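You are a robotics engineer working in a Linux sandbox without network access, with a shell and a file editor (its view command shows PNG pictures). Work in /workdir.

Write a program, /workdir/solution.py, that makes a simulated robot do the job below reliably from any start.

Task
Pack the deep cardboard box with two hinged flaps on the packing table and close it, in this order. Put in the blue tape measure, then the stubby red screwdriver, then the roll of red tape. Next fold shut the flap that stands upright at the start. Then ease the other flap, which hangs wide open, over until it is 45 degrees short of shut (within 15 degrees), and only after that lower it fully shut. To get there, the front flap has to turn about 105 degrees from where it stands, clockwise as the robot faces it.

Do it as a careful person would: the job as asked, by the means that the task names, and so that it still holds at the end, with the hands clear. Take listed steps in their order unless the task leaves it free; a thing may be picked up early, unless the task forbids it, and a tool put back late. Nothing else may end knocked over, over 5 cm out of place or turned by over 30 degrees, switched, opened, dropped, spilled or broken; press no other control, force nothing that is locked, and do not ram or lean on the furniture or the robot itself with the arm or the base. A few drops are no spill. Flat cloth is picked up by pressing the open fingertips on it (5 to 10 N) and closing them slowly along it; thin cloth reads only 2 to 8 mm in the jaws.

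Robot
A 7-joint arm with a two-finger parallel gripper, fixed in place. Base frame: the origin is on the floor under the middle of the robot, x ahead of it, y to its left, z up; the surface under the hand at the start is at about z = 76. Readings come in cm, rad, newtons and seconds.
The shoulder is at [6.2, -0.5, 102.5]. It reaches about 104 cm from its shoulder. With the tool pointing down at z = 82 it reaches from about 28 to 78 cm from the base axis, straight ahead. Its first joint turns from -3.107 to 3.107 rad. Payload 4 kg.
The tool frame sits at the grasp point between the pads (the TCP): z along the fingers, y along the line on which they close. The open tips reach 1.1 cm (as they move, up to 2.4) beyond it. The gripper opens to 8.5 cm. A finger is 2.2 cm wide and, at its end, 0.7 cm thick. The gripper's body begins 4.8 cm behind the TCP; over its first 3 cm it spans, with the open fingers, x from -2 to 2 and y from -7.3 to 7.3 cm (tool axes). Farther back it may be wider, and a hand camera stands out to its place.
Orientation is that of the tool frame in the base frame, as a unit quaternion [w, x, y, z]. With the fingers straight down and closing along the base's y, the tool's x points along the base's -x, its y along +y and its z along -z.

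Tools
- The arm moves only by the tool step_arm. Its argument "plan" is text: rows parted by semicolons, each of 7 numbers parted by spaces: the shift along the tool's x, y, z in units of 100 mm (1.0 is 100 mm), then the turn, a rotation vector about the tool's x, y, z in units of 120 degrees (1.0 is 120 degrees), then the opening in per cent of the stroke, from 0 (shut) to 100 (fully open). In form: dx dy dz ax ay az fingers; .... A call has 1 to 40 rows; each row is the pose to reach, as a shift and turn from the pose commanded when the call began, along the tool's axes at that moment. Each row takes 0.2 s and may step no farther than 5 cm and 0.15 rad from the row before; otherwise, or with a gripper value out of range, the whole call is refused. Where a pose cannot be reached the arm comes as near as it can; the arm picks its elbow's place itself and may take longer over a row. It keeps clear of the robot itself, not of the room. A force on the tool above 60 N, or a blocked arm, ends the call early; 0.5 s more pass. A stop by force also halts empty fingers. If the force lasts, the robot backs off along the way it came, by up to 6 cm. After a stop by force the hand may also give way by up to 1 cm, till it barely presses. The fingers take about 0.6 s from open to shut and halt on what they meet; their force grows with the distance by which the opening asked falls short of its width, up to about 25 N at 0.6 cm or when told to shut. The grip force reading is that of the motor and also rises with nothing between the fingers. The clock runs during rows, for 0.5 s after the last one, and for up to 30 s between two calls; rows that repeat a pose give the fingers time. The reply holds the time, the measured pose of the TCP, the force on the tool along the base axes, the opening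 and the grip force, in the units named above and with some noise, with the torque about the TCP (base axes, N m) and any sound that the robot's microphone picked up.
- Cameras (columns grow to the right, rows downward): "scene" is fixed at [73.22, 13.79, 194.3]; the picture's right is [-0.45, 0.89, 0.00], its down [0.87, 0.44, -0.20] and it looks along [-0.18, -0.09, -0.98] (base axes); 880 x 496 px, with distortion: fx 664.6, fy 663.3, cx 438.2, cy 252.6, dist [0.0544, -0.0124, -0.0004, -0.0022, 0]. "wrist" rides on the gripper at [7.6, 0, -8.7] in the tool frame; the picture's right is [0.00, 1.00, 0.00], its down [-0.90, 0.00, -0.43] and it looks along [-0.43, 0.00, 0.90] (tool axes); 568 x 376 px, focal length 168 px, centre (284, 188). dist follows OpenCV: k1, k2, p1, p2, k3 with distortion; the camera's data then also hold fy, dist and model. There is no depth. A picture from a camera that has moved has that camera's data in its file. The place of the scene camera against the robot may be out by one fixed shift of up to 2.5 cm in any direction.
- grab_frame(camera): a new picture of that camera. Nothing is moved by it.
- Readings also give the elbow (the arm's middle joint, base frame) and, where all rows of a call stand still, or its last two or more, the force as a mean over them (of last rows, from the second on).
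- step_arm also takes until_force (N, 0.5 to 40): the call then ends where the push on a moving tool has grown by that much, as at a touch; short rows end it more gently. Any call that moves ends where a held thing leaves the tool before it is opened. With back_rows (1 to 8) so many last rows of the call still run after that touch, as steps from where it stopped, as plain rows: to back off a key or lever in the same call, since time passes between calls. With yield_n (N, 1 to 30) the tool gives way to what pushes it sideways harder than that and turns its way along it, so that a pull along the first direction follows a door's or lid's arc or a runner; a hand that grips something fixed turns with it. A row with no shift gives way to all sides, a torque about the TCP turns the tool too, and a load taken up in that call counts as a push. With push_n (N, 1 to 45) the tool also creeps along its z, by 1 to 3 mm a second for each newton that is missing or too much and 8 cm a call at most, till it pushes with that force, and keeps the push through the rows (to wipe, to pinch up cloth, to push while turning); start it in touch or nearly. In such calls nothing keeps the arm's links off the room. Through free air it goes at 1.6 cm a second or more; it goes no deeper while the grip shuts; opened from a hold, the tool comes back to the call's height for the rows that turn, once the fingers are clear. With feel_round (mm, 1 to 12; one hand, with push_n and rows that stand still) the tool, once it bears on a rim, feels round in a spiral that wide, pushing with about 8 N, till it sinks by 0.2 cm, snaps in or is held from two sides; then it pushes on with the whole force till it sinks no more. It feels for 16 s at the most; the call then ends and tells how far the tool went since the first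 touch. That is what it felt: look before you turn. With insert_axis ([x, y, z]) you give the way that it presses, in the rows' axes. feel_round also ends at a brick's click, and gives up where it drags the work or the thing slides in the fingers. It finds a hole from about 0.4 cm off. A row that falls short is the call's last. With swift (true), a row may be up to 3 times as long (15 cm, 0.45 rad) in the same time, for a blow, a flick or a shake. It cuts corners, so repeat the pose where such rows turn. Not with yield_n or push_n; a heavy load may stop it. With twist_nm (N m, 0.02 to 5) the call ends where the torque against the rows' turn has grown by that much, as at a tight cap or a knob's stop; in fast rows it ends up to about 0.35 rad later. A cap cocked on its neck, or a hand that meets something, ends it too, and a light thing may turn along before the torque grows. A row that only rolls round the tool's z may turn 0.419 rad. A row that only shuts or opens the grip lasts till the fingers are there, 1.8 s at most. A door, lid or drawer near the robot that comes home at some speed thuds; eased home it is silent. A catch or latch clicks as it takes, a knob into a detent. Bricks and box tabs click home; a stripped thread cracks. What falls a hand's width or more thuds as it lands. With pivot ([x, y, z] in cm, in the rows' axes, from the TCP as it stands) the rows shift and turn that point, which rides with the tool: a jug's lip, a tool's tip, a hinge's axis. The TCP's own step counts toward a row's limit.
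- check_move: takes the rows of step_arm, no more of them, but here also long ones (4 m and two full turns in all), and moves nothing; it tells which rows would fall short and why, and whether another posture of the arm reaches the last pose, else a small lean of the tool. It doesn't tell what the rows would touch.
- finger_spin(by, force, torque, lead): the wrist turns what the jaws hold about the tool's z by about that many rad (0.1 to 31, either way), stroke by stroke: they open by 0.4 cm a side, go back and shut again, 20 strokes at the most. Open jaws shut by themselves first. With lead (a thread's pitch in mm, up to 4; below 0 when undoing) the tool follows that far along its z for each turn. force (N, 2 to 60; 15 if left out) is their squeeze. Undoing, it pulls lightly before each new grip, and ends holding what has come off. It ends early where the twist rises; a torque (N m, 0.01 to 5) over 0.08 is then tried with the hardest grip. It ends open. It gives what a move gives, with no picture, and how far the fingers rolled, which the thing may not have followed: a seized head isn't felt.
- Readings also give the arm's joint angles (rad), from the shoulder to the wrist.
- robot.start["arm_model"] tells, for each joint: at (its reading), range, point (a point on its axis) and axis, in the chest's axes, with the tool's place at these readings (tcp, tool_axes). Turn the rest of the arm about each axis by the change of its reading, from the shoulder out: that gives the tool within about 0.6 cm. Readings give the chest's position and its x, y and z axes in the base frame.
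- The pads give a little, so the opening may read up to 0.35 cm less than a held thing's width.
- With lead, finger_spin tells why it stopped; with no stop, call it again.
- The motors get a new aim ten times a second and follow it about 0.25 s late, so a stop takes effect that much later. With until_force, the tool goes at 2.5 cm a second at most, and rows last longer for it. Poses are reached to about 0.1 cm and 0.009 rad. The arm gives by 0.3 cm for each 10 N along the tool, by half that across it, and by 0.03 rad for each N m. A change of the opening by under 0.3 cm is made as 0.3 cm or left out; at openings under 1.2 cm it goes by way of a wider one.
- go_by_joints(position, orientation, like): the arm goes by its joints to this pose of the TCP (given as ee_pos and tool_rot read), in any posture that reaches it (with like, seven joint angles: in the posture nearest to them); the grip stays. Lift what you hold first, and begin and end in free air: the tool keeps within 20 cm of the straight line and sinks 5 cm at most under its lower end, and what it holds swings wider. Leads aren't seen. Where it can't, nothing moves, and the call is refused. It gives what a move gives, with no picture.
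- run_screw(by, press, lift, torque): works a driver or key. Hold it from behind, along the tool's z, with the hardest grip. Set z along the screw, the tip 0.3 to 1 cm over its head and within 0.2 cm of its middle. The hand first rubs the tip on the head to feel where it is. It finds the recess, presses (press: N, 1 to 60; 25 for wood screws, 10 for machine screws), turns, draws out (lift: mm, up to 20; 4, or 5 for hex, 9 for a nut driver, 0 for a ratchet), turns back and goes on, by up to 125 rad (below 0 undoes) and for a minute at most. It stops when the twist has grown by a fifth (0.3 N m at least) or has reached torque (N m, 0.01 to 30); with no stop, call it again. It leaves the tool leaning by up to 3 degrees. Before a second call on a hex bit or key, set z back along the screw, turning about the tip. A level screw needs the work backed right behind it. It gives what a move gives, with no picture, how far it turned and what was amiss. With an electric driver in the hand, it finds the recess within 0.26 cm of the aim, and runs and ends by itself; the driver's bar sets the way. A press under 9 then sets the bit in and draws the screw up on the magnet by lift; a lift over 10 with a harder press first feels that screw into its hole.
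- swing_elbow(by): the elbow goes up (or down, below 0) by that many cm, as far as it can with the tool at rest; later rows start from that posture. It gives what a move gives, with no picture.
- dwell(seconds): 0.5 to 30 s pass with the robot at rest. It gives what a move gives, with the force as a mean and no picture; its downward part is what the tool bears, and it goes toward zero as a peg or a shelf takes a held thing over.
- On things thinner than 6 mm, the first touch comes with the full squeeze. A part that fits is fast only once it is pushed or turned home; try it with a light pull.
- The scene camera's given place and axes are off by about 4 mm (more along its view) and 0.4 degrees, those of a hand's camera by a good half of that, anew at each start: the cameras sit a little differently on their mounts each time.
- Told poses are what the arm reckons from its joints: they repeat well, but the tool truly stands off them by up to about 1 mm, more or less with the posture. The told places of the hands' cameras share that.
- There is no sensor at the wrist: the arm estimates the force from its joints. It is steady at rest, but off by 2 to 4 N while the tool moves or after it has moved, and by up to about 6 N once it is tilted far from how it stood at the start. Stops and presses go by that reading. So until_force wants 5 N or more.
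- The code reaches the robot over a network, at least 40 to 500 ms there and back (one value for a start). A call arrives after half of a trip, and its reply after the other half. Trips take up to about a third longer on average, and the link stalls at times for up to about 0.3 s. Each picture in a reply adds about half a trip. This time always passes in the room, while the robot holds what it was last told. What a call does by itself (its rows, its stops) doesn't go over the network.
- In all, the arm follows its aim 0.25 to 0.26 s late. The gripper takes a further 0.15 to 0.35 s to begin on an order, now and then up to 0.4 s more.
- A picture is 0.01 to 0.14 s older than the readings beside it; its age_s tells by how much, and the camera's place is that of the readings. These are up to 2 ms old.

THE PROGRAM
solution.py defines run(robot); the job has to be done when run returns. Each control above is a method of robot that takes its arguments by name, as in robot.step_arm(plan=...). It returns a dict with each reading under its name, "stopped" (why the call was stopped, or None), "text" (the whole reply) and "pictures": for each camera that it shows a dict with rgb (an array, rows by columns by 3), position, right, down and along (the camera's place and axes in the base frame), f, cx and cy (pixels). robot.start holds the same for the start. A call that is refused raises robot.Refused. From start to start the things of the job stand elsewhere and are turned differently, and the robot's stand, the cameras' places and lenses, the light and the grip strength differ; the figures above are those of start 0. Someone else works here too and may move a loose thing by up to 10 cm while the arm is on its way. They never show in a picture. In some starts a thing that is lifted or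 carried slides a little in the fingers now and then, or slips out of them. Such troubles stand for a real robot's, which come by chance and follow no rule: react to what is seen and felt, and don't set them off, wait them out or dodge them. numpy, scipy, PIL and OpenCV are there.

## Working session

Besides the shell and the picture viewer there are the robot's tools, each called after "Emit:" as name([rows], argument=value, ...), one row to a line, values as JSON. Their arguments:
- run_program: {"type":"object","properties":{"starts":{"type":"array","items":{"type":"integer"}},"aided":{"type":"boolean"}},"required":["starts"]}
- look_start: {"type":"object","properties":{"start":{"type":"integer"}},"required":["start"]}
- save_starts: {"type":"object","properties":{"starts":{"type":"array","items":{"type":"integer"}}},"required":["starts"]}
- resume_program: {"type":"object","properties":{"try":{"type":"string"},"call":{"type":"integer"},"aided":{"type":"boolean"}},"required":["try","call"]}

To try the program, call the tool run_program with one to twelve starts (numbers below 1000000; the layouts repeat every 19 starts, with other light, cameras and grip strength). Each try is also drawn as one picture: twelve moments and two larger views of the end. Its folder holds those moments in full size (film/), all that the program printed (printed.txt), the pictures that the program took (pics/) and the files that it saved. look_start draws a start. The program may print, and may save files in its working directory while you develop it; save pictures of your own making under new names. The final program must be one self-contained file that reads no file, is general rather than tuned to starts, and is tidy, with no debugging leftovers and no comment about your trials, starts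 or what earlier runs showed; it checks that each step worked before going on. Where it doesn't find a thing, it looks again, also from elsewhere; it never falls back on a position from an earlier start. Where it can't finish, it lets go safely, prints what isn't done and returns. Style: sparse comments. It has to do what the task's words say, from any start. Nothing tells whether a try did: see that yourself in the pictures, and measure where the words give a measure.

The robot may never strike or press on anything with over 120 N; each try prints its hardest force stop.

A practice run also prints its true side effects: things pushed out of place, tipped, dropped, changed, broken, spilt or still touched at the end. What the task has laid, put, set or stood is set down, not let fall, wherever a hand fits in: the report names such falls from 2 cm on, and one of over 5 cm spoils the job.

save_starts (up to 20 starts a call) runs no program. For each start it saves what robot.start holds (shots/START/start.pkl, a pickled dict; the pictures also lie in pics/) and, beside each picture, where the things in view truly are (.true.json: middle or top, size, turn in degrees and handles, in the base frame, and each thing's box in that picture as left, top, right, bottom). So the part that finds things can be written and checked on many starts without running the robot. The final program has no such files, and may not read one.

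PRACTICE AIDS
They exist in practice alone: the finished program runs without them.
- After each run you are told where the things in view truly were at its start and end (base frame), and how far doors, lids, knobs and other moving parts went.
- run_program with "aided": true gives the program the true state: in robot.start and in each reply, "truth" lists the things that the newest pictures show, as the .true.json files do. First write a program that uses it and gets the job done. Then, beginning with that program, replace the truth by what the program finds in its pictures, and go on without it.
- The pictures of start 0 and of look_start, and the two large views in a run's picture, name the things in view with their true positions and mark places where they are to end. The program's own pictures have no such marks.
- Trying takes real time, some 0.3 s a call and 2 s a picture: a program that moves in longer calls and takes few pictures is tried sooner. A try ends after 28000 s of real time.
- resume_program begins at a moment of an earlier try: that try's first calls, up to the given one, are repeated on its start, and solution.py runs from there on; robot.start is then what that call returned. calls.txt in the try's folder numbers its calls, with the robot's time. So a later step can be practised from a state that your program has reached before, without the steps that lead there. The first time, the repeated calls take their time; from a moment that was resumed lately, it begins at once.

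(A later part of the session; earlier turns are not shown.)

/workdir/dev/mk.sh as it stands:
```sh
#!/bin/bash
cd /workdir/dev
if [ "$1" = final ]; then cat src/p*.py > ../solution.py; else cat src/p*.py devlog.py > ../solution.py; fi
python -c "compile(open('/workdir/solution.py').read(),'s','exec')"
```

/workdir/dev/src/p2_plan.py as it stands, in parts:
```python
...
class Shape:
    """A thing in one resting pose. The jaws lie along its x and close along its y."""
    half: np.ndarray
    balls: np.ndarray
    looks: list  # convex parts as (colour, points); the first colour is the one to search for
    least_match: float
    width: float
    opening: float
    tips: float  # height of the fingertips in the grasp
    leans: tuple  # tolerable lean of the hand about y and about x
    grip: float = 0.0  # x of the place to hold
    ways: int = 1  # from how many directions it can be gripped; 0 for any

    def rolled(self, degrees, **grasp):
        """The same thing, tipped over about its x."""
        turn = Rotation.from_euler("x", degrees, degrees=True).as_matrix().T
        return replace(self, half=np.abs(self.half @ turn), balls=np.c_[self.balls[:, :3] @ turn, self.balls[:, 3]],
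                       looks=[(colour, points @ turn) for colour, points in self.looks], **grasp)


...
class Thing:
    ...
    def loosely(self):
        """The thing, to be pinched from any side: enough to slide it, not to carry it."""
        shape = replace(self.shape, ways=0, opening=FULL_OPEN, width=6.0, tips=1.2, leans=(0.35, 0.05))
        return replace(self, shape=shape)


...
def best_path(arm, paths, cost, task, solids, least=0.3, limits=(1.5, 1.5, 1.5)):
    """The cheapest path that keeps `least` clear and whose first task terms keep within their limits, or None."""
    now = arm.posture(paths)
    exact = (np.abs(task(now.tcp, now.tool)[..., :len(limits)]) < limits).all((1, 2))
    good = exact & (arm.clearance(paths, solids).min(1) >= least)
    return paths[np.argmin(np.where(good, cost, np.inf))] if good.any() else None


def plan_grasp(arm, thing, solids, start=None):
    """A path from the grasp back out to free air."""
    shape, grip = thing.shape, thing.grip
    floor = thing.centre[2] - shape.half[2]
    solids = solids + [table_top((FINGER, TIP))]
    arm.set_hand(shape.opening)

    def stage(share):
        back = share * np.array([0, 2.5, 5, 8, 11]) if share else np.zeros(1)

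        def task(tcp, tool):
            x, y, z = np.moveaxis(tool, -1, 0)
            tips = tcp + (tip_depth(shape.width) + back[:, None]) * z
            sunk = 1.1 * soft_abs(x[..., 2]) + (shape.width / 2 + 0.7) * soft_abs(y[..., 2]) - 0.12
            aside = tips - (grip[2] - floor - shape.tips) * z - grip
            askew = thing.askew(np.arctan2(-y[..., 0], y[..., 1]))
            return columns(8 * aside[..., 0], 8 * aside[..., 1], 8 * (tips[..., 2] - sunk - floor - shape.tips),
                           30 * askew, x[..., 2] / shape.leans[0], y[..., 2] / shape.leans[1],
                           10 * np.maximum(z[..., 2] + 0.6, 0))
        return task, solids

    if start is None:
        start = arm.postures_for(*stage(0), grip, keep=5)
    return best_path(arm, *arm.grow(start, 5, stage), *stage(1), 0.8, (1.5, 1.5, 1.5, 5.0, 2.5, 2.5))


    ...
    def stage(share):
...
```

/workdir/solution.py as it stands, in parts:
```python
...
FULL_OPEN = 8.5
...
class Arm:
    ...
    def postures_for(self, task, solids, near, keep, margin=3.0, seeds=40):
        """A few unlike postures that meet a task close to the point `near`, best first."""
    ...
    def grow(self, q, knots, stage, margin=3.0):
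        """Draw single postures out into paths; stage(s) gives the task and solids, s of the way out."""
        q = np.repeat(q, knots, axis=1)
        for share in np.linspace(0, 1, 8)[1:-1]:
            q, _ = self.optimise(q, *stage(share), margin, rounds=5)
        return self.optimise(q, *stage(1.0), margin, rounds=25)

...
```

```bash
cd /workdir/dev && cat src/p3_see.py
```

```text
# ---------------------------------------------------------------- seeing

BOX_SHOWS = 0.35  # the least edge strength at which a fit of the box is believed


def blocked(eye, points, solids):
    """Which points are hidden from the eye by the solids."""
    hidden = np.zeros(points.shape[:-1], bool)
    for solid in solids:
        start = (eye - solid.centre) @ solid.axes
        ray = (points - eye) @ solid.axes + 1e-9
        a, b = (-solid.half - start) / ray, (solid.half - start) / ray
        enter, leave = np.minimum(a, b).max(-1), np.maximum(a, b).min(-1)
        hidden |= (enter < leave) & (leave > 0) & (enter < 1 - 0.7 / np.linalg.norm(ray, axis=-1))
    return hidden


def ramp(value, low, high):
    return np.clip((value - low) / (high - low), 0, 1)


def climb(score, start, steps, rounds):
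    """Pattern search for the peak of a function that scores a batch of points."""
    best, steps = np.array(start, float), np.array(steps, float)
    moves = np.vstack([np.zeros(len(best)), np.eye(len(best)), -np.eye(len(best))])
    for _ in range(rounds):
        for _ in range(8):
            values = score(best + moves * steps)
            if values.argmax() == 0:
                break
            best += moves[values.argmax()] * steps
        steps /= 2
    return best, values.max()


class View:
    """A picture without lens distortion, with the robot's own body masked out."""

    def __init__(self, picture, arm, q, slack=0.3, shift=0.0):
        self.eye = np.array(picture["position"], float) + shift
        self.axes = np.array([picture["right"], picture["down"], picture["along"]], float)
        self.lens = np.array([[picture["f"], 0, picture["cx"] - 0.5],
                              [0, picture.get("fy", picture["f"]), picture["cy"] - 0.5], [0, 0, 1]])
        rgb = np.asarray(picture["rgb"], np.float32)
        self.size = rgb.shape[1::-1]
        inside = np.ones(rgb.shape[:2], np.float32)
        if picture.get("dist") is not None:
            rgb, inside = (cv2.undistort(a, self.lens, np.array(picture["dist"], float)) for a in (rgb, inside))
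        self.log = np.log(cv2.GaussianBlur(rgb, (0, 0), 0.7) + 8)
        coarse = np.stack(np.meshgrid(*(np.arange(1.5, n, 4) for n in self.size)), -1)
        self.rays = self.ray(coarse)
        balls = arm.balls(arm.posture(q)) - self.eye
        far, radius = np.linalg.norm(balls, axis=1), arm.radius + slack
        seen = far > radius + 2.5
        body = (self.rays @ balls[seen].T > np.sqrt(far[seen] ** 2 - radius[seen] ** 2)).any(-1)
        self.free = self.enlarge(~body) * cv2.erode(inside, np.ones((7, 7)), borderValue=0).round()
        self.slopes = {}

    def enlarge(self, coarse):
        return cv2.resize(coarse.astype(np.float32), self.size, interpolation=cv2.INTER_NEAREST)

    def ray(self, pixels):
        return unit(np.concatenate([pixels, np.ones_like(pixels[..., :1])], -1) @ np.linalg.inv(self.lens).T @ self.axes)

    def on_level(self, rays, height):
        return self.eye + rays * ((height - self.eye[2]) / np.minimum(rays[..., 2:], -0.02))

    def project(self, points):
        p = (points - self.eye) @ (self.lens @ self.axes).T
        return np.where(p[..., 2:] > 1, p[..., :2] / np.maximum(p[..., 2:], 1), -1000)

    @staticmethod
    def sample(image, pixels):
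        flat = np.clip(pixels, -1000, 3000).astype(np.float32).reshape(-1, pixels.shape[-2], 2)
        return cv2.remap(image, flat, None, cv2.INTER_LINEAR).reshape(pixels.shape[:-1] + image.shape[2:])

    def shows(self, points, solids=()):
        return (self.sample(self.free, self.project(points)) > 0.99) & ~blocked(self.eye, points, solids)

    def edge_strength(self, points, ways, blur):
        """From 0 to 1, how clear an edge runs through each point along its way."""
        if blur not in self.slopes:
            soft = cv2.GaussianBlur(self.log, (0, 0), blur)
            self.slopes[blur] = [cv2.Sobel(soft, -1, *d) * (blur + 0.7) / 8 for d in ((1, 0), (0, 1))]
        at = self.project(points)
        run = unit(self.project(points + 0.2 * ways) - at)
        dx, dy = (self.sample(slope, at) for slope in self.slopes[blur])
        across = np.linalg.norm(dx * run[..., 1:] - dy * run[..., :1], axis=-1)
        along = np.linalg.norm(dx * run[..., :1] + dy * run[..., 1:], axis=-1)
        strength = np.maximum(across - 2 * along, 0)
        return strength / (strength + 0.08)

    @cached_property
    def colours(self):
        """How red, dark, blue and other than brown each pixel is, judged against the wood and card in view."""
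        red, green, blue = np.moveaxis(self.log, -1, 0)
        hue, warmth = red - 2 * green + blue, red - blue
        brown = (self.free > 0) & (hue < 0.25)
        brown &= warmth > np.percentile(warmth[brown], 88) - 0.25
        hue, warmth, light = (a - np.median(a[brown]) for a in (hue, warmth, green))
        reddish = ramp(hue, 0.12, 0.36) * ramp(warmth, -0.45, -0.25)
        plain = ramp(warmth, -0.14, -0.36) * (1 - reddish)
        return np.dstack([reddish, plain * ramp(light, 0.1, -0.45), ramp(warmth, -0.55, -0.8), plain])

    def brown(self):
        return 1 - self.colours[..., RED] - self.colours[..., METAL]

    def shaded_brown(self):
        brown, red = self.brown(), self.log[..., 0]
        return brown * ramp(np.percentile(red[brown * self.free > 0.5], 75) - red, -0.1, 0.9)


def edge_points(lines):
    """Points along (from, to) lines, and the way of the line at each."""
    points, ways = [], []
    for a, b in np.array(lines, float):
        count = max(int(np.linalg.norm(b - a) / 1.3), 3)
        points.append(np.linspace(a, b, count + 2)[1:-1])
        ways.append(np.tile(unit(b - a), (count, 1)))
    return np.vstack(points), np.vstack(ways)


def carton_lines(half, top):
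    """Rim, corners and foot of an open carton, in its own frame."""
    corners = np.array([(1, 1), (1, -1), (-1, -1), (-1, 1)])
    lines = []
    for a, b in zip(corners, np.roll(corners, 1, 0)):
        lines += [([*a * (half - WALL / 2), top], [*b * (half - WALL / 2), top]),
                  ([*a * half, TABLE], [*b * half, TABLE]), ([*a * half, TABLE], [*a * half, top])]
    return lines


def flap_lines(box, end, angle):
    hinge, axes = box.flap_frame(end, angle)
    a, b, c, d = (hinge + axes @ [r * FLAP_LENGTH, s * BOX_HALF[1], 0] for r, s in ((0, 1), (1, 1), (1, -1), (0, -1)))
    return [(a, b), (b, c), (c, d)]


def fit_edges(views, lines, pose, solids_at, blurs):
    """Move a wire model onto the edges in the views. A pose is x, y, z, yaw; returns it and its mean strength."""
    local, local_ways = edge_points(lines)

    def placed(poses):
        turn = Rotation.from_rotvec(poses[:, 3:] * UP).as_matrix().swapaxes(1, 2)
        return local @ turn + poses[:, None, :3], local_ways @ turn

    for blur in blurs:
        solids = solids_at(pose)
        shown = [view.shows(placed(np.array([pose]))[0][0], solids) for view in views]

        def score(poses):
            points, ways = placed(poses)
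            total = sum(view.edge_strength(points, ways, blur) @ mask for view, mask in zip(views, shown))
            return total / (np.sum(shown) + 25) - (np.abs(poses[:, 2]) > 3.5)

        pose, strength = climb(score, pose, blur * np.array([0.3, 0.3, 0.5, 0.012]), 4)
    return pose, strength


def rim_guesses(view, half, height, fill, count, solids=()):
    """Poses (x, y, 0, yaw) at which a rectangle of this size shows at this height, filled with `fill`."""
    cell, size = 0.6, 360
    long, wide = np.round(half / cell).astype(int)
    clear = view.free * view.enlarge(~blocked(view.eye, view.on_level(view.rays, TABLE), solids))
    layers = np.dstack([cv2.GaussianBlur(view.log, (0, 0), 0.8), clear])
    found = []
    for yaw in np.radians(np.arange(0, 180, 3)):
        axes = level_axes(yaw)
        corner = np.array([45.0, 0, height]) - axes @ [1, 1, 0] * cell * size / 2
        warp = view.lens @ view.axes @ columns(cell * axes[:, 0], cell * axes[:, 1], corner - view.eye)
        flat, flat_fill = (cv2.warpPerspective(a, warp, (size, size), flags=cv2.INTER_LINEAR | cv2.WARP_INVERSE_MAP)
                            for a in (layers, fill))
        depth = warp[2] @ np.array([*np.meshgrid(np.arange(size), np.arange(size)), np.ones((size, size))]).reshape(3, -1)
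        valid = cv2.erode(flat[..., 3], np.ones((3, 3))) * (depth.reshape(size, size) > 5)
        dx, dy = (np.abs(cv2.Sobel(flat[..., :3], -1, *d)) @ np.float32([1, 1, 1]) / 8 for d in ((1, 0), (0, 1)))
        total = 0
        for axis, across, along, reach, span in ((0, dy, dx, wide, (2 * long, 1)), (1, dx, dy, long, (1, 2 * wide))):
            edge = np.maximum(across - 2 * along, 0)
            edge = cv2.dilate(np.float32(valid * edge / (edge + 0.12)), np.ones((3, 3)))
            line = cv2.blur(edge, span) * max(span) / (2 * long)
            total = total + np.roll(line, reach, axis) + np.roll(line, -reach, axis)
        filled = (cv2.blur(np.float32(flat_fill * valid), (2 * long, 2 * wide))
                  / (cv2.blur(np.float32(valid), (2 * long, 2 * wide)) + 0.05))
        total = np.float32(total * filled)
        rows, cols = np.nonzero((total == cv2.dilate(total, np.ones((11, 11)))) & (total > 0.15))
        found += [(total[r, c], *(corner + axes @ [c, r, 0] * cell)[:2], 0, yaw) for r, c in zip(rows, cols)]
    picks = []
    for _, *pose in sorted(found, reverse=True):
        if all(np.hypot(pose[0] - p[0], pose[1] - p[1]) > 4 or abs(np.sin(pose[3] - p[3])) > 0.15 for p in picks):
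            picks.append(pose)
        if len(picks) == count:
            break
    return np.array(picks).reshape(-1, 4)


def fit_box(view, box, blurs=(3.0, 1.5, 0.6)):
    """The box moved onto its edges in a view, and how well it shows there."""
    def at(pose):
        return replace(box, x=pose[0], y=pose[1], yaw=pose[3])

    def solids(pose):
        return [s._replace(centre=s.centre + pose[2] * UP) for s in at(pose).shell()]

    home = at(np.zeros(4))
    lines = carton_lines(BOX_HALF, RIM) + flap_lines(home, BACK, box.back) + flap_lines(home, FRONT, box.front)
    pose, strength = fit_edges([view], lines, [box.x, box.y, 0, box.yaw], solids, blurs)
    grid = columns(*np.meshgrid(*[np.linspace(-0.8, 0.8, 5)] * 2), 0).reshape(-1, 3)
    faces = np.vstack([flap.centre + grid * flap.half @ flap.axes.T for flap in at(pose).flaps()])
    bare = view.sample(view.colours, view.project(faces))[:, DARK] * view.shows(faces)
    return at(pose), strength * (1 - bare.mean())


def refit_box(view, box):
    """The best fit near a known place."""
    starts = [box.place([along, 0, 0]) for along in (-4, -2, -0.8, 0, 0.8, 2, 4)]
    return max((fit_box(view, replace(box, x=x, y=y)) for x, y, _ in starts), key=lambda fit: fit[1])


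def search_box(view, like, trust=0.0):
    """The best fit anywhere in a view of a box with the flaps of `like`; `trust` favours fits close to it."""
    fits = [fit_box(view, replace(like, x=x, y=y, yaw=yaw + flip))
            for x, y, _, yaw in rim_guesses(view, BOX_HALF, RIM, view.shaded_brown(), 16) for flip in (0, np.pi)]
    leaders = [like] + [box for box, _ in sorted(fits, key=lambda fit: -fit[1])[:2]]
    return max((refit_box(view, replace(box, yaw=box.yaw + flip)) for box in leaders for flip in (0, np.pi)),
               key=lambda fit: fit[1] + trust * fit[0].lies_like(like, 11, 0.6))


def search_tray(views, box):
    """The walls of the shallow tray, if it is in view."""
    top, half = TABLE + 2 * TRAY_HALF[2], TRAY_HALF[:2]

    def walls(pose):
        return walls_of(Solid(np.r_[pose[:2], top - TRAY_HALF[2]], level_axes(pose[3]), TRAY_HALF))

    fits = [fit_edges(views, carton_lines(half, top), pose, lambda p: walls(p) + box.shell(), (4.0, 2.0, 1.0))
            for view in views for pose in rim_guesses(view, half, top, 1 - view.colours[..., DARK], 20, box.shell())]
    floor = columns(*np.meshgrid(*[np.linspace(2 - half[0], half[0] - 2, 9)] * 2), 0)
    fits = [(p, strength) for p, strength in fits if not box.holds(floor @ level_axes(p[3]).T + p[:3]).any()]
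    pose, strength = max(fits, key=lambda fit: fit[1], default=(None, 0))
    return walls(pose) if strength > 0.4 else []


def flap_angle(views, box, end):
    """The angle at which a flap's outline shows best; where it hardly shows, the angle it was left at."""
    angles, scores = np.radians(np.arange(0, 176, 1.0)), []
    for angle in angles:
        points, ways = edge_points(flap_lines(box, end, angle))
        shown = [view.shows(points, [box.block(), box.flap(-end)]) for view in views]
        total = sum(view.edge_strength(points, ways, 1.0) @ mask for view, mask in zip(views, shown))
        scores.append((total + 3) / (np.sum(shown) + 20))
    return angles[np.argmax(scores + 0.1 * ramp(np.abs(angles - box.angle(end)), 0.4, 0))]


class Patch:
    """An evenly scaled cut-out of a view round a point, to hold drawings of a thing against."""
    SIZE, CELL = 100, 0.2

    def __init__(self, view, centre, solids):
        along = unit(centre - view.eye)
        right = unit(np.cross(view.axes[1], along))
        self.eye, self.axes = view.eye, np.array([right, np.cross(along, right), along])
        self.focal = np.linalg.norm(centre - view.eye) / self.CELL
        steps = (np.arange(self.SIZE) - self.SIZE / 2) / self.focal
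        points = view.on_level(unit(columns(steps, steps[:, None], 1) @ self.axes), centre[2])
        red, dark, blue, plain = np.moveaxis(view.sample(view.colours, view.project(points)), -1, 0)
        self.fits = np.array([red, np.maximum(dark, 0.7 * blue), np.maximum(blue, 0.4 * dark), 0.15 + 0.85 * plain,
                              1 - red - 0.8 * dark, (1 - np.maximum(red, dark)) * (1 - 0.4 * plain)])
        self.shown = view.shows(points, solids)

    def draw(self, thing):
        parts = [(colour, (points @ thing.axes.T + thing.centre - self.eye) @ self.axes.T)
                 for colour, points in thing.shape.looks]
        parts.sort(key=lambda part: -np.linalg.norm(part[1].mean(0)))
        hulls = [cv2.convexHull(np.int32(16 * (self.focal * p[:, :2] / np.maximum(p[:, 2:], 1) + self.SIZE / 2)))
                 for _, p in parts]
        paint = np.full((self.SIZE, self.SIZE), 255, np.uint8)
        cv2.polylines(paint, hulls, True, AROUND, 9, cv2.LINE_8, 4)
        for (colour, _), hull in zip(parts, hulls):
            cv2.fillConvexPoly(paint, hull, colour, cv2.LINE_8, 4)
        return paint

    def match(self, thing):
        """From 0 to 1, how well all colours agree with the thing's; hidden parts count as doubtful."""
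        paint = self.draw(thing)
        rows, cols = np.nonzero(paint < 255)
        colour, shown = paint[rows, cols], self.shown[rows, cols]
        weight = np.where(shown, 1, 0.35)
        agree = np.bincount(colour, weight * np.where(shown, self.fits[colour, rows, cols], 0.45), 6)
        area = np.bincount(colour, weight, 6) + 1e-6
        return np.exp(np.average(np.log(agree / area + 0.02), weights=np.sqrt(area)))


def fit_thing(view, shape, spot, yaws, solids):
    """The best pose of a shape with its grip near a spot, tried from these yaws, and how well it matches."""
    patch = Patch(view, spot, solids)

    def at(pose):
        return Thing(shape, spot + [*pose[:2], 0] - shape.grip * heading(pose[2]), pose[2])

    def score(poses):
        return np.array([patch.match(at(pose)) - (np.hypot(*pose[:2]) > 4) for pose in poses])

    fits = [climb(score, [0, 0, yaw], [0.8, 0.8, 0.25], 1) for yaw in (yaws if shape.ways else yaws[:1])]
    fits.sort(key=lambda fit: -fit[1])
    if fits[0][1] > 0.4:
        fits = [climb(score, pose, [0.4, 0.4, 0.12], 4) for pose, _ in fits[:2]]
    fits = [(at(pose), match) for pose, match in fits]
    fits = [(thing, match - 0.1 * blocked(thing.grip, thing.points(), solids).any()) for thing, match in fits]
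    return max(fits, key=lambda fit: fit[1])


def depth_in_hand(view, thing, along):
    """How far a held thing shows to be shifted along the fingers."""
    patch, shifts = Patch(view, thing.grip, []), np.arange(-2, 6, 0.2)
    return max(shifts, key=lambda shift: patch.match(replace(thing, centre=thing.centre + shift * along)))


def colour_spots(view, colour, height, solids, within, count):
    """Places at this height where a thing-sized blob of a colour lies amid brown."""
    points = columns(*np.meshgrid(np.arange(-20, 115, 0.5), np.arange(-95, 95, 0.5)), height)
    shown = np.float32(view.shows(points, solids))
    colours = view.sample(view.colours, view.project(points)) * shown[..., None]
    blob = cv2.GaussianBlur(colours[..., colour], (0, 0), 3.5) - cv2.GaussianBlur(colours[..., colour], (0, 0), 9)
    blob *= cv2.GaussianBlur(shown - colours[..., METAL], (0, 0), 9)
    peaks = (blob == cv2.dilate(blob, np.ones((9, 9)))) & (blob > 0.015) & within(points)
    return points[peaks][np.argsort(-blob[peaks])[:count]]


def search_thing(view, shapes, solids, within, slack=0.0):
    """The best match of any of these shapes at the places in a view that `within` accepts, or None."""
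    fits = [fit_thing(view, shape, spot, np.arange(6) * np.pi / 3, solids) for shape in shapes
            for spot in colour_spots(view, shape.looks[0][0], TABLE + shape.half[2], solids, within, 4)]
    fits = [(thing, match) for thing, match in fits if match > thing.shape.least_match - slack]
    return max(fits, key=lambda fit: fit[1])[0] if fits else None
```

```bash
cd /workdir/dev && cat src/p4_move.py
```

```text
# ---------------------------------------------------------------- moving

# The thing in the hand, the tool pose that took it, and the joint path that led out from there.
Hold = namedtuple("Hold", "thing pose path")


class Mover:
    """Sends planned motions to the robot and keeps track of where it is."""

    def __init__(self, robot):
        self.robot = robot
        self.arm = Arm(robot.start)
        self.opening = FULL_OPEN
        self.hold = self.released = None
        self.note(robot.start)

    @property
    def load(self):
        return self.hold.thing.load(*self.hold.pose) if self.hold else ()

    def release(self):
        """Note that the held thing is out of the hand, and the place under where it left."""
        thing = self.hold.thing.carried(self.hold.pose, (self.tcp, self.tool))
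        self.hold, self.released = None, replace(thing, centre=np.r_[thing.centre[:2], TABLE + thing.shape.half[2]])

    def note(self, reply, aim=None):
        """Take in a reply; `aim` is the pose last commanded, if the call was meant to end there."""
        self.stopped = reply["stopped"]
        self.q = np.array(reply["joint angles"])
        self.width = reply["gripper_width"]
        self.tcp, self.tool = tool_pose(reply)
        if self.hold and self.width < 1.2:
            self.release()
        arrived = aim is not None and not self.stopped and "out of reach" not in reply["text"]
        self.aim = aim if arrived else (self.tcp, self.tool)
        return arrived

    def poses(self, path):
        """Tool poses along a joint path."""
        dense = [np.linspace(a, b, int(np.abs(b - a).max() / 0.12) + 2)[1:] for a, b in zip(path, path[1:])]
        now = self.arm.posture(np.vstack([path[0], *dense]))
        return list(zip(now.tcp, now.tool))

    def spaced(self, poses, pace):
        steps, (tcp, tool) = [], self.aim
        for next_tcp, next_tool in poses:
            turn = Rotation.from_matrix(tool.T @ next_tool).as_rotvec()
            count = int(max(np.linalg.norm(next_tcp - tcp), 25 * np.linalg.norm(turn)) / pace) + 1
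            steps += [(tcp + s * (next_tcp - tcp), tool @ Rotation.from_rotvec(s * turn).as_matrix())
                      for s in np.arange(1, count + 1) / count]
            tcp, tool = next_tcp, next_tool
        return steps

    def glide(self, poses, pace=2.0, **options):
        """Take the tool through these poses, `pace` cm a row at most; False if it stopped short."""
        steps = self.spaced(poses, pace)
        for first in range(0, len(steps), 40):
            chunk, (tcp, tool) = steps[first:first + 40], self.aim
            rows = [(*((p - tcp) @ tool / 10), *Rotation.from_matrix(tool.T @ m).as_rotvec(degrees=True) / 120,
                     100 * self.opening / FULL_OPEN) for p, m in chunk]
            plan = ";".join(" ".join(f"{value:.5f}" for value in row) for row in rows)
            if not self.note(self.robot.step_arm(plan=plan, **options), chunk[-1]):
                return False
        return True

    def nearest(self, poses):
        return int(np.argmin([np.linalg.norm(tcp - self.tcp) for tcp, _ in poses]))

    def feel(self, poses, force, pace=1.5):
        """Glide until something is met. The force reading wanders, so a touch has to repeat to count."""
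        steps, touch, hold = self.spaced(poses, pace), None, self.hold
        while not self.glide(steps, 1.1 * pace, until_force=force):
            again = touch is not None and np.linalg.norm(self.tcp - touch) < 0.6
            if again or not self.stopped or self.hold is not hold:
                return False
            touch = self.tcp
            steps = steps[max(self.nearest(steps) - 1 - int(0.7 / pace), 0):]
            self.glide(steps[:1])
        return True

    def follow(self, poses, goal=-1):
        """Join a path at its nearest pose and follow it, forth or back, to the pose with this index."""
        goal %= len(poses)
        for _ in range(3):
            here = self.nearest(poses)
            if self.glide(poses[here:goal + 1] or poses[goal:here + 1][::-1]):
                return
        raise Trouble("the hand is stuck")

        self.opening = float(np.clip(opening, 0, FULL_OPEN))
        self.glide([self.aim] * 3)

    def hop(self, q, splits=2):
        """Go straight in joint space; what that refuses is done in tool steps."""
        now = self.arm.posture(q)
        x, y, z, w = Rotation.from_matrix(now.tool).as_quat()
        try:
            reply = self.robot.go_by_joints(position=now.tcp.tolist(), orientation=[w, x, y, z], like=q.tolist())
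        except self.robot.Refused:
            if splits:
                return self.hop((self.q + q) / 2, splits - 1) and self.hop(q, splits - 1)
            return self.glide(self.poses([self.q, q]), 1.5)
        return self.note(reply, (now.tcp, now.tool))

    def travel(self, goal, solids, margin=3.0):
        """Go to a posture through free air; False if no way is found or the arm is stopped."""
        self.arm.set_hand(self.width, self.load)
        route = self.arm.route(self.q, goal, solids, margin)
        if route is None:
            return False
        for a, b in zip(route, route[1:]):
            count = int((np.abs(b - a) / [0.8, 0.6, 0.8, 0.6, 1.2, 0.9, 2.0]).max()) + 1
            for q in np.linspace(a, b, count + 1)[1:]:
                if not self.hop(q):
                    return False
        return True
```

```bash
cd /workdir/dev && cat src/p5_job.py
```

```text
# ---------------------------------------------------------------- the job

def first_plan(plan, *args):
    """The planners start from random postures, so a failure is worth a second and third go."""
    return next((path for path in (plan(*args) for _ in range(3)) if path is not None), None)


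class Job(Mover):
    SEARCH_SPOTS = [np.array([x, y, TABLE]) for x, y in ((45, 0), (40, 35), (40, -35), (70, 25), (70, -25),
                                                         (15, 55), (15, -55))]

    def __init__(self, robot):
        super().__init__(robot)
        self.box, self.tray = Box(60.0, 0.0, 0.0), []
        self.scene_shift = np.zeros(3)
        self.things = {}

    # Looking

    def picture(self, camera="wrist"):
        return self.robot.grab_frame(camera=camera)["pictures"][camera]

    def look(self, camera="wrist"):
        self.arm.set_hand(self.width, self.load)
        if camera == "scene":
            return View(self.picture(camera), self.arm, self.q, 2.5, self.scene_shift)
        return View(self.picture(), self.arm, self.q)

    def clutter(self, but=None):
        return STAND + self.tray + [thing.solid() for name, thing in self.things.items() if name != but]

    def fixtures(self, but=None):
        return self.clutter(but) + [self.box.block(), *self.box.flaps()]

    def room(self):
        return self.fixtures() + [table_top(raised=8)]

    def hover(self, target, height, solids):
        """Bring the hand's camera over a point."""
        eye = np.r_[target[:2] - 10 * unit(target[:2]), height]
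        self.arm.set_hand(self.width, self.load)
        return any(self.travel(q, solids) for q in plan_view(self.arm, target, eye, solids))

    def find_box(self, box, strength=1.0, trust=0.25):
        """Measure the box from above, starting from a guess of that strength. Returns the view of it."""
        anywhere = STAND + [table_top((UPPER_ARM,), RIM + FLAP_LENGTH - TABLE)]
        spots = cycle(self.SEARCH_SPOTS)
        for _ in range(10):
            if strength < BOX_SHOWS:
                self.hover(next(spots), RIM + 45, anywhere)
                box, strength = max((search_box(self.look(camera), self.box, trust) for camera in ("scene", "wrist")),
                                    key=lambda fit: fit[1])
                continue
            self.box = box
            self.hover(box.place([0, 0, RIM]), RIM + 36, self.room() + [box.flap(FRONT, box.back)])
            view = self.look()
            box, strength = search_box(view, box, trust)
            if strength >= BOX_SHOWS and box.lies_like(self.box, 8, np.pi):
                self.box = box
                return view
        raise Trouble("the box was not found")

    def survey(self):
        """Find the box, the tray and the things. The box also tells the scene camera's offset."""
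        wrist = self.find_box(*search_box(self.look("scene"), self.box), trust=0.0)
        scene = self.look("scene")
        seen, strength = refit_box(scene, self.box)
        if strength >= BOX_SHOWS and seen.lies_like(self.box, 4.5, 0.2):
            self.scene_shift = np.array([self.box.x - seen.x, self.box.y - seen.y, 0])
            scene.eye = scene.eye + self.scene_shift
        self.tray = search_tray([scene, wrist], self.box)
        for item in ITEMS:
            self.spot(item, wrist)
            self.spot(item, scene)

    def spot(self, item, view):
        """Look for an item outside the box and remember where it lies."""
        thing = search_thing(view, item.shapes, self.box.shell() + self.tray, lambda at: ~self.box.holds(at))
        if thing:
            self.things[item.name] = thing
        return thing

    def spot_all(self, item):
        """Look for an item and for those that come after it. Returns the first."""
        view = self.look()
        return [self.spot(other, view) for other in ITEMS[ITEMS.index(item):]][0]

    def spot_in_box(self, item):
        """It is dark in the box, so a poorer match will do at the place where the item was let go."""
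        def expected(at):
            return self.box.holds(at) & (np.linalg.norm(at - self.released.grip, axis=-1) < 4)

        search = partial(search_thing, self.look(), item.shapes, self.box.shell())
        thing = search(expected, slack=0.2) or search(self.box.holds, slack=0.03)
        if thing:
            self.things[item.name] = thing
        return thing

    def search_in_box(self, item):
        return any(self.hover(self.box.place([along, 0, TABLE]), RIM + 18, self.room()) and self.spot_in_box(item)
                   for along in (0, -12, 12))

    def locate(self, item):
        """Look for an item from here, then from over the places where it may be."""
        last = self.things.pop(item.name, None)
        places = ([last.centre] if last else []) + [self.box.place([0, 0, TABLE])] + self.SEARCH_SPOTS
        for place in [None] + places:
            if place is None or self.hover(place, RIM + 25, self.room()):
                thing = self.spot(item, self.look("scene")) or self.spot(item, self.look())
                if thing:
                    return thing
        return None

    # Packing

    def way_to(self, item, thing, loosely=False, start=None):
        return first_plan(plan_grasp, self.arm, thing.loosely() if loosely else thing, self.fixtures(item.name), start)

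    def way_in(self, item):
        return first_plan(plan_set_down, self.arm, self.box, self.hold.thing.shape, self.load, self.hold.pose[1][2],
                          self.clutter(), item.slot)

    def approach(self, item, thing, path, loosely=False):
        """Bring the open fingers round a thing. Returns the path back out, or None, and the thing as last seen."""
        self.set_grip(FULL_OPEN if loosely else thing.shape.opening)
        if not self.travel(path[-1], self.room()):
            return None, None
        seen = self.spot_all(item)
        path = self.way_to(item, seen, loosely, path[None, :1]) if seen and seen.lies_like(thing, 3.0, 0.3) else None
        if path is None:
            return None, seen
        way_out = self.poses(path)
        if self.feel(way_out[::-1], 10):
            thing, match = fit_thing(self.look(), seen.shape, seen.grip, [seen.yaw], self.box.shell())
            if match > seen.shape.least_match - 0.05 and thing.lies_like(seen, 0.8, 0.2):
                return path, seen
        self.follow(way_out)
        return None, self.spot_all(item)

    def make_room(self, item, thing):
        """Where no grasp fits, look closer; if the thing is still hemmed in, draw it clear along the table."""
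        self.hover(thing.centre, RIM, self.room())
        thing = self.spot_all(item)
        if not thing or self.way_to(item, thing) is not None:
            return thing
        path = self.way_to(item, thing, loosely=True)
        if path is not None:
            path, thing = self.approach(item, thing, path, loosely=True)
        if path is None:
            return thing
        self.set_grip(0)
        tcp, tool = self.aim
        self.arm.set_hand(self.width, thing.load(tcp, tool))
        shifts = 7 * hoops(2, [(0, 1)])
        gaps = self.arm.gaps(self.arm.balls(self.arm.posture(self.q)) + shifts[:, None], self.fixtures(item.name))
        self.feel([(tcp + shifts[np.exp(-gaps / 2).sum(1).argmin()], tool)], 10, pace=0.6)
        self.set_grip(FULL_OPEN)
        self.follow([(at + self.tcp - tcp, axes) for at, axes in self.poses(path)])
        return self.spot_all(item)

    def grasp(self, item, thing):
        """Take hold of a thing. Returns the path into the box, or None, and the thing as last seen."""
        way_out = self.way_to(item, thing)
        if way_out is None:
            return None, self.make_room(item, thing)
        way_out, thing = self.approach(item, thing, way_out)
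        if way_out is None:
            return None, thing
        self.set_grip(0)
        if abs(self.width - thing.shape.width) < 0.6:
            self.hold = Hold(self.things.pop(item.name), (self.tcp, self.tool), way_out)
            path = self.way_in(item)
            if path is not None:
                return path, thing
        self.hold = None
        self.set_grip(thing.shape.opening)
        self.follow(self.poses(way_out))
        return None, self.spot_all(item)

    def lift(self):
        """Lift the load; False if it fell or slid in the fingers."""
        hold, q, before = self.hold, self.q, self.picture()
        self.follow(self.poses(hold.path))
        after = {**before, "rgb": self.picture()["rgb"]}  # as if the hand had not moved
        self.arm.set_hand(self.width)
        low, high = (depth_in_hand(View(p, self.arm, q), hold.thing, hold.pose[1][:, 2]) for p in (before, after))
        return bool(self.hold) and high - low < 0.5 + 0.2 * hold.thing.shape.half[2]

    def carry(self, goal):
        """Take the load to a posture; False if it did not get there."""
        for solids, margin in ((self.room() + [self.box.over_front_flap()], 5.0), (self.room(), 3.0)):
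            if self.hold and self.travel(goal, solids, margin):
                return bool(self.hold)
        return False

    def set_down(self, way_out):
        """Lower the load along a path until it bears, and let go if that is about where it should."""
        tcp, tool = way_out[0]
        low = [pose for pose in way_out if pose[0][2] < tcp[2] + 4]
        if self.feel(way_out[len(low):][::-1], 15) and self.hold:
            self.feel(low[::-1] + [(tcp - 1.5 * UP, tool)], 6, pace=0.3)
        if self.hold and self.tcp[2] - tcp[2] < max(3.5, 2 * self.hold.thing.shape.half[2]):
            self.release()
            self.set_grip(self.width + 1.2)

    def put_in(self, item, path):
        """Carry the load to the box, see that the box is still there, and set it down; True if it is seen inside."""
        if not self.carry(path[-1]):
            return False
        box, strength = refit_box(self.look(), self.box)
        if strength < BOX_SHOWS or not box.lies_like(self.box, 1.5, 0.05):
            self.find_box(self.box)
            path = self.way_in(item) if self.hold else None
            if path is None or not self.carry(path[-1]):
                return False
        way_out = self.poses(path)
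        self.set_down(way_out)
        inside = not self.hold and self.box.holds(self.released.centre)
        if inside:
            self.follow(way_out, int(0.4 * len(way_out)))
        seen = inside and self.spot_in_box(item)
        self.follow(way_out)
        return inside and bool(seen or self.search_in_box(item))

    def let_go(self):
        """Put back what the hand still holds."""
        if self.hold:
            path = self.hold.path
            if self.carry(path[-1]):
                self.set_down(self.poses(path))
                self.follow(self.poses(path))

    def pack(self, item):
        thing = self.released = None
        for _ in range(16):
            thing = thing or self.locate(item)
            if not thing:
                if self.released and (self.search_in_box(item) or self.box.holds(self.released.centre)):
                    print(f"The {item.name} left the hand over the box and is nowhere outside it.")
                    return
                raise Trouble(f"the {item.name} was not found")
            path, thing = self.grasp(item, thing)
            if path is not None:
                if self.lift() and self.put_in(item, path):
                    return
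                self.let_go()
                if self.hold:
                    break
                self.things[item.name], thing = self.released, None
        raise Trouble(f"the {item.name} could not be put in the box")

    # Closing

    def measure_flap(self, end):
        angle = flap_angle([self.find_box(self.box), self.look("scene")], self.box, end)
        self.box = self.box.with_angle(end, angle)
        return angle

    def fold(self, end, degrees, tolerance):
        """Push a flap over to an angle, slowly at the end, and see that it stays there."""
        goal = np.radians(degrees)
        self.set_grip(0)
        for _ in range(4):
            first = self.box.angle(end)
            path = first_plan(plan_push, self.arm, self.box, end, first + 0.05, goal, self.clutter())
            if path is not None and self.travel(path[0], self.room()):
                if self.glide(self.poses(path[:-3]), 1.2) and self.glide(self.poses(path[-4:-2]), 0.15):
                    self.box = self.box.with_angle(end, goal)
                    self.follow(self.poses(path[-3:]))
                else:
                    self.glide([(self.tcp + 8 * UP, self.tool)])
            if self.measure_flap(end) < goal + np.radians(tolerance):
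                return
        raise Trouble("the flap would not stay where it was pushed")


def run(robot):
    job = Job(robot)
    steps = [("find the box", job.survey),
             *[(f"put in the {item.name}", partial(job.pack, item)) for item in ITEMS],
             ("shut the upright flap", partial(job.fold, BACK, 0, 5)),
             ("ease the other flap to 45 degrees", partial(job.fold, FRONT, 45, 10)),
             ("shut the other flap", partial(job.fold, FRONT, 0, 5))]
    for count, (_, step) in enumerate(steps):
        try:
            step()
        except (Trouble, robot.Refused) as trouble:
            print(f"Stopped: {trouble}. Not done: {', '.join(name for name, _ in steps[count:])}.")
            with suppress(Trouble, robot.Refused):
                job.let_go()
            return
    print("The box is packed and shut.")
```

```bash
cd /workdir/dev && cat devlog.py inj_wall.py show.sh; ls /workdir /workdir/*/ | head -80
```

```text
# ---- development only
import pickle, time, traceback
_out=[]
def say(*a): _out.append(' '.join(str(x) for x in a))
class Spy:
    def __init__(s,robot):
        s._r=robot; s.start=robot.start; s.Refused=robot.Refused; s.log=[]; s.last=robot.start; s.truth={}; s.n=0; s.tag=''
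        s._t(robot.start)
    def _t(s,r):
        for t in r.get('truth') or []: s.truth[t['name']]=t
    def __getattr__(s,name):
        f=getattr(s._r,name)
        def g(**k):
            s.n+=1
            try: r=f(**k)
            except s.Refused as e:
                say('  #%d %s REFUSED %s'%(s.n,name,e)); raise
            s._t(r)
            if name=='grab_frame':
                p=dict(r['pictures'][k['camera']]); p['rgb']=cv2.imencode('.png',p['rgb'],[cv2.IMWRITE_PNG_COMPRESSION,1])[1]
                s.log.append(dict(n=s.n,tag=s.tag,cam=k['camera'],pic=p,state={a:s.last[a] for a in ('ee_pos','tool_rot','joint angles','gripper_width')},truth=dict(s.truth),fresh=[t['name'] for t in r.get('truth') or []]))
                say('  #%d picture %s %s'%(s.n,k['camera'],s.tag))
            elif 'ee_pos' in r:
                extra=[l[:200] for l in r['text'].split('\n') if not l.startswith(('time_s','ee_pos','tool_rot','wrist_f','moment','gripper','chest','elbow','joint','mean f','truth'))]
                dq=' dq %.2f'%np.abs(np.array(r['joint angles'])-k['like']).max() if 'like' in k else ''
                say('  #%d %s%s t%.1f %s F%s w%.2f g%.0f%s %s%s'%(s.n,name[:4],k.get('until_force',''),r['time_s'],r['ee_pos'],r['wrist_force'],r['gripper_width'],r['gripper_force'],dq,'STOP[%s] '%r['stopped'] if r['stopped'] else '',' | '.join(extra)[:260]))
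                s.last=r
            return r
        return g
    def save(s):
        pickle.dump(dict(start=dict(s.start),log=s.log),open('log.pkl','wb')); open('dev.txt','w').write('\n'.join(_out)+'\n')
def true_box(T):
    b=np.array(T['back flap']['pivot']); f=np.array(T['front flap']['pivot']); c=T['open cardboard box']['centre']
    m=(b+f+np.array(c))/3
    return Box(m[0],m[1],np.arctan2(f[1]-b[1],f[0]-b[0]),np.radians(T['back flap']['now']),np.radians(T['front flap']['now']))
_NAMES={'tape measure':'tape measure','screwdriver':'stubby screwdriver','roll of tape':'insulating tape'}
_run=run
def run(robot):
    spy=Spy(robot); G=globals()
    def wrap(owner,name,after,tag=False):
        f=getattr(owner,name) if owner else G[name]
        def g(*a,**k):
            old=spy.tag
            if tag: spy.tag=name+(':'+a[1].name.split()[-1] if len(a)>1 and hasattr(a[1],'name') else ''); say('>',spy.tag,*([a[1:]] if name=='fold' else []))
            r=f(*a,**k); spy.tag=old
            try:
                m=after(r,*a,**k)
                if m is not None: say(name,m)
            except Exception as e: say(name,'log error',repr(e))
            return r
        if owner: setattr(owner,name,g)
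        else: G[name]=g
    def boxerr(b):
        if 'back flap' not in spy.truth: return '%.1f %.1f %.2f'%(b.x,b.y,b.yaw)
        t=true_box(spy.truth); return 'err %s %.1fdeg'%(t.local(np.array([b.x,b.y,0]))[:2].round(2),np.degrees(np.angle(np.exp(1j*(b.yaw-t.yaw)))))
    def spot(r,job,item,view=None):
        t=spy.truth.get(_NAMES[item.name]); tr='true %s tilt %s'%(t['centre'],t['tilt']) if t else ''
        if r is None: return item.name+' NONE '+tr
        e='err %.2f %.0fdeg'%(np.linalg.norm((r.centre-t['centre'])[:2]),0 if not r.shape.ways else np.degrees(np.angle(np.exp(1j*(r.yaw-np.radians(t['yaw'])))))) if t else r.centre.round(1)
        return '%s s%d m%.2f %s %s'%(item.name,item.shapes.index(r.shape),Patch(view or _last[0],r.centre,job.box.shell()).match(r),e,tr)
    wrap(None,'search_box',lambda r,*a:'%.2f %s'%(r[1],boxerr(r[0])))
    wrap(None,'search_tray',lambda r,*a:np.mean([w.centre for w in r],0).round() if r else 'none')
    wrap(None,'best_path',lambda r,arm,paths,cost,task,solids,*a:'FAILED' if r is None else 'gap %.2f'%arm.clearance(r,solids).min())
    wrap(None,'flap_angle',lambda r,v,b,e:'%.0f true %s'%(np.degrees(r),[spy.truth[n]['now'] for n in('back flap','front flap') if n in spy.truth]))
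    wrap(Job,'spot',spot); wrap(Job,'spot_in_box',spot); _last=[None]
    wrap(Job,'look',lambda r,*a:_last.__setitem__(0,r))
    wrap(None,'refit_box',lambda r,*a:'%.2f %s'%(r[1],boxerr(r[0])) if spy.tag.startswith('put_in') else None)
    wrap(None,'fit_thing',lambda r,v,sh,sp,yaws,so:'at grasp m%.2f moved %.2f'%(r[1],np.linalg.norm(r[0].grip-sp)) if len(yaws)==1 else None)
    wrap(Job,'survey',lambda r,j:'%s shift %s'%(boxerr(j.box),j.scene_shift.round(1)),True)
    wrap(Mover,'travel',lambda r,j,g,s,*m:'FAILED' if not r else 'dev %.2f'%np.abs(j.q-g).max() if np.abs(j.q-g).max()>.08 else None)
    wrap(Job,'put_in',lambda r,*a:r,True); wrap(Job,'search_in_box',lambda r,*a:r,True); wrap(Job,'lift',lambda r,*a:r,True); wrap(None,'depth_in_hand',lambda r,*a:'%.1f'%r)
    for n in ('locate','approach','grasp','let_go','pack','fold','measure_flap','set_down','make_room','find_box'): wrap(Job,n,lambda *a,**k:None,True)
    t0=time.process_time()
    try: _run(spy)
    except Exception: say(traceback.format_exc()); raise
    finally:
        spy.save(); print('calls',spy.n,'cpu %.0f'%(time.process_time()-t0),'stops',sum('STOP[' in l and 'step6' not in l for l in _out),'approaches',sum(l.startswith('> approach') for l in _out),'pushes',sum(l.startswith('> measure_flap') for l in _out))

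# put the screwdriver against the box wall first (truth only steers the injection)
del ITEMS[2:]; del ITEMS[0]
Job.fold=lambda *a:None
_lift=Job.lift; _done=[]
def _wall(self):
    ok=_lift(self)
    if not ok or _done: return ok
    _done.append(1); say('INJECT wall')
    box=self.box; loc=box.local(np.array([6.,0,0])); hold=self.hold
    side=np.sign(loc[1]); rng=np.random.default_rng(int(abs(box.x)*100))
    for along in rng.permutation([-8,-3,3,8]):
      for flip in (0,np.pi):
        c=box.place([along,side*(10.45+8.5),TABLE+1.65]); t=Thing(DRIVER,c,box.yaw+flip+rng.uniform(-.3,.3))
        others=[Thing(s,np.r_[spy.truth[n]['centre'][:2],TABLE+s.half[2]],np.radians(spy.truth[n]['yaw'])).solid() for spy in [self.robot] for n,s in(('tape measure',MEASURE),('insulating tape',ROLL)) if n in spy.truth]
        path=first_plan(plan_grasp,self.arm,t,self.fixtures()+others)
        if path is None: continue
        now=self.arm.posture(path[0]); got=hold.thing.carried(hold.pose,(now.tcp,now.tool))
        self.carry(path[-1]); self.set_down(self.poses(path))
        if self.hold: return False
        self.set_grip(8.5)
        tcp,tool=self.aim; n=-side*box.axes[:,1]
        self.glide([(tcp+0.3*UP,tool)])
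        self.follow(self.poses(path)); self.set_grip(0)
        # flick it toward the wall with shut fingers
        p0=np.r_[got.grip[:2],TABLE+3.2]-4.5*n
        tl=Rotation.from_rotvec(0.45*np.cross(-UP,n)).as_matrix()@tool
        self.glide([(p0+10*UP,tl)]); self.glide([(p0,tl)]); self.glide([(p0+8.3*n,tl)],0.5); self.glide([(p0,tl),(p0+12*UP,tl)])
        return False
    say('INJECT impossible'); return ok
Job.lift=_wall
#!/bin/bash
# show.sh run [from-regex]
awk -v pat="${2:-survey}" '$0~pat{p=1} p' /workdir/runs/$1/dev.txt | grep -v "go_b.*dq 0.0[0-9] $" | grep -v "picture\|step6\|^> grasp\|^depth\|^> lift\|^> let_go\|^> set_down" | sed 's/stopped in row \([0-9]*\): /r\1 /; s/; the commanded.*//; s/the force on the tool changed by as much as was asked/touch/' | cut -c1-150
/workdir:
dev
pics
runs
shots
solution.py
start0

/workdir/dev/:
a1.py
a2.py
a3.py
a4.py
aided1.py
an2.py
d1.py
d10.py
d11.py
d2.py
d3.py
d4.py
d5.py
d6.py
d7.py
d8.py
d9.py
devlog.py
follow_snip.py
inj_drop_lift.py
inj_measure_only.py
inj_wall.py
kin0.py
lib.py
mk.sh
show.sh
src
src_v1
src_v2
t_box.py
t_box2.py
t_chk.py
t_flap.py
t_held.py
t_in.py
t_in2.py
t_plan.py
t_push.py
t_push2.py
t_sweep.py
t_thing.py
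t_thing2.py
t_wall.py
tray0.py
tune.py
util.py

/workdir/pics/:

/workdir/runs/:
002_start0
003_start0
004_start0
005_start0
006_start11
006_start13
006_start5
006_start6
010_start0
010_start5
010_start6
011_start1
011_start10
011_start2
011_start3
011_start4
011_start7
011_start8
011_start9
012_start5
013_start5
```

```bash
cd /workdir/dev && cp -r src src_v3 && python - <<'E'
import re
p='src/p2_plan.py'; s=open(p).read()
s=s.replace("""    ways: int = 1  # from how many directions it can be gripped; 0 for any
""","""    ways: int = 1  # from how many directions it can be gripped; 0 for any
    leeway: float = 0.8  # how far the grasp must keep from other things
""")
s=s.replace("""        shape = replace(self.shape, ways=0, opening=FULL_OPEN, width=6.0, tips=1.2, leans=(0.35, 0.05))
""","""        shape = replace(self.shape, ways=0, opening=FULL_OPEN, width=6.0, tips=1.2, leans=(0.35, 0.05), leeway=0.3)
""")
s=s.replace('''    """A path from the grasp back out to free air."""
''','''    """A path from the grasp back out to free air; `start` is a grasp posture to adjust, instead of a new one."""
''')
s=s.replace("""    if start is None:
        start = arm.postures_for(*stage(0), grip, keep=5)
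    return best_path(arm, *arm.grow(start, 5, stage), *stage(1), 0.8, (1.5, 1.5, 1.5, 5.0, 2.5, 2.5))
""","""    least = shape.leeway / 2
    if start is None:
        least, start = shape.leeway, arm.postures_for(*stage(0), grip, keep=5)
    return best_path(arm, *arm.grow(start, 5, stage), *stage(1), least, (1.5, 1.5, 1.5, 5.0, 2.5, 2.5))
""")
open(p,'w').write(s)
E
./mk.sh && cat inj_wall.py >> ../solution.py; ls ../runs | tail -8; ./show.sh 021_start37 INJECT | head -90
```

```text
020_start34
020_start35
021_start37
021_start40
021_start41
021_start46
021_start47
021_start48
INJECT wall
best_path gap 2.03
  #22 step15 t50.0 [55.39, 10.08, 83.73] F[1.0, -1.8, -1.1] w3.52 g21 
  #24 step t55.6 [55.71, 9.89, 79.66] F[0.7, -2.2, -1.4] w3.52 g20 
  #26 step t59.2 [55.77, 9.83, 78.78] F[0.6, -1.3, 0.5] w4.73 g0 
  #27 step t60.7 [55.77, 9.83, 78.78] F[0.6, -1.3, 0.5] w8.51 g0 
  #28 step t61.5 [55.78, 9.83, 79.11] F[0.6, -2.5, 0.0] w8.51 g0 
  #29 step t63.9 [55.14, 10.17, 89.81] F[-0.1, -0.8, -1.1] w8.51 g0 
  #30 step t65.9 [55.17, 10.17, 89.72] F[1.3, -1.6, -1.4] w0.00 g17 
  #31 step t67.7 [51.27, 10.5, 89.25] F[-1.0, -2.0, 0.7] w0.00 g17 
  #32 step t69.4 [51.31, 10.4, 79.2] F[-0.8, -2.4, 1.0] w0.00 g17 
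  #33 step t73.4 [59.45, 9.07, 79.21] F[-0.8, -1.9, -0.3] w0.00 g17 
  #34 step t76.4 [51.32, 10.48, 91.22] F[-1.0, -2.7, 0.2] w0.00 g17 
lift False
> locate:screwdriver
spot screwdriver NONE true [60.4, 5.8, 77.6] tilt 0
spot screwdriver s0 m0.84 err 0.48 -7deg true [60.4, 5.8, 77.6] tilt 0
best_path FAILED
best_path FAILED
best_path FAILED
> make_room:screwdriver
spot screwdriver s0 m0.86 err 0.17 -3deg true [60.4, 5.8, 77.6] tilt 0
best_path FAILED
best_path FAILED
best_path FAILED
best_path gap 0.80
> approach:screwdriver
  #40 step t85.7 [51.8, -0.88, 93.25] F[-1.0, -2.2, -0.9] w8.51 g0 
spot screwdriver s0 m0.88 err 0.14 -4deg true [60.4, 5.8, 77.6] tilt 0
best_path FAILED
best_path FAILED
best_path FAILED
best_path FAILED
best_path FAILED
best_path FAILED
> make_room:screwdriver
spot screwdriver s0 m0.88 err 0.32 -3deg true [60.4, 5.8, 77.6] tilt 0
best_path FAILED
best_path FAILED
best_path FAILED
best_path gap 0.83
> approach:screwdriver
  #48 step t104.5 [47.84, 4.41, 91.78] F[0.1, -1.7, -0.3] w8.51 g0 
spot screwdriver s0 m0.86 err 0.28 -4deg true [60.4, 5.8, 77.6] tilt 0
best_path FAILED
best_path FAILED
best_path FAILED
best_path FAILED
best_path FAILED
best_path FAILED
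> make_room:screwdriver
spot screwdriver s0 m0.87 err 0.38 -4deg true [60.4, 5.8, 77.6] tilt 0
best_path FAILED
best_path FAILED
best_path FAILED
best_path gap 0.89
> approach:screwdriver
  #55 step t124.3 [47.96, 4.57, 91.77] F[-0.5, -1.7, -0.4] w8.51 g0 
spot screwdriver s0 m0.88 err 0.12 -5deg true [60.4, 5.8, 77.6] tilt 0
best_path FAILED
best_path FAILED
best_path FAILED
best_path FAILED
best_path FAILED
best_path FAILED
> make_room:screwdriver
spot screwdriver s0 m0.88 err 0.36 -3deg true [60.4, 5.8, 77.6] tilt 0
best_path FAILED
best_path FAILED
best_path FAILED
best_path gap 0.87
> approach:screwdriver
  #62 step t147.1 [47.81, 4.51, 91.85] F[-1.0, -2.3, 0.0] w8.51 g0 
spot screwdriver s0 m0.88 err 0.17 -5deg true [60.4, 5.8, 77.6] tilt 0
best_path FAILED
best_path FAILED
best_path FAILED
best_path FAILED
best_path FAILED
best_path FAILED
> make_room:screwdriver
spot screwdriver s0 m0.87 err 0.35 -4deg true [60.4, 5.8, 77.6] tilt 0
best_path FAILED
best_path FAILED
best_path FAILED
best_path gap 0.89
> approach:screwdriver
  #71 step t171.6 [47.89, 4.51, 91.81] F[-0.3, -1.8, 0.6] w8.51 g0 
spot screwdriver s0 m0.88 err 0.17 -5deg true [60.4, 5.8, 77.6] tilt 0
best_path FAILED
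```

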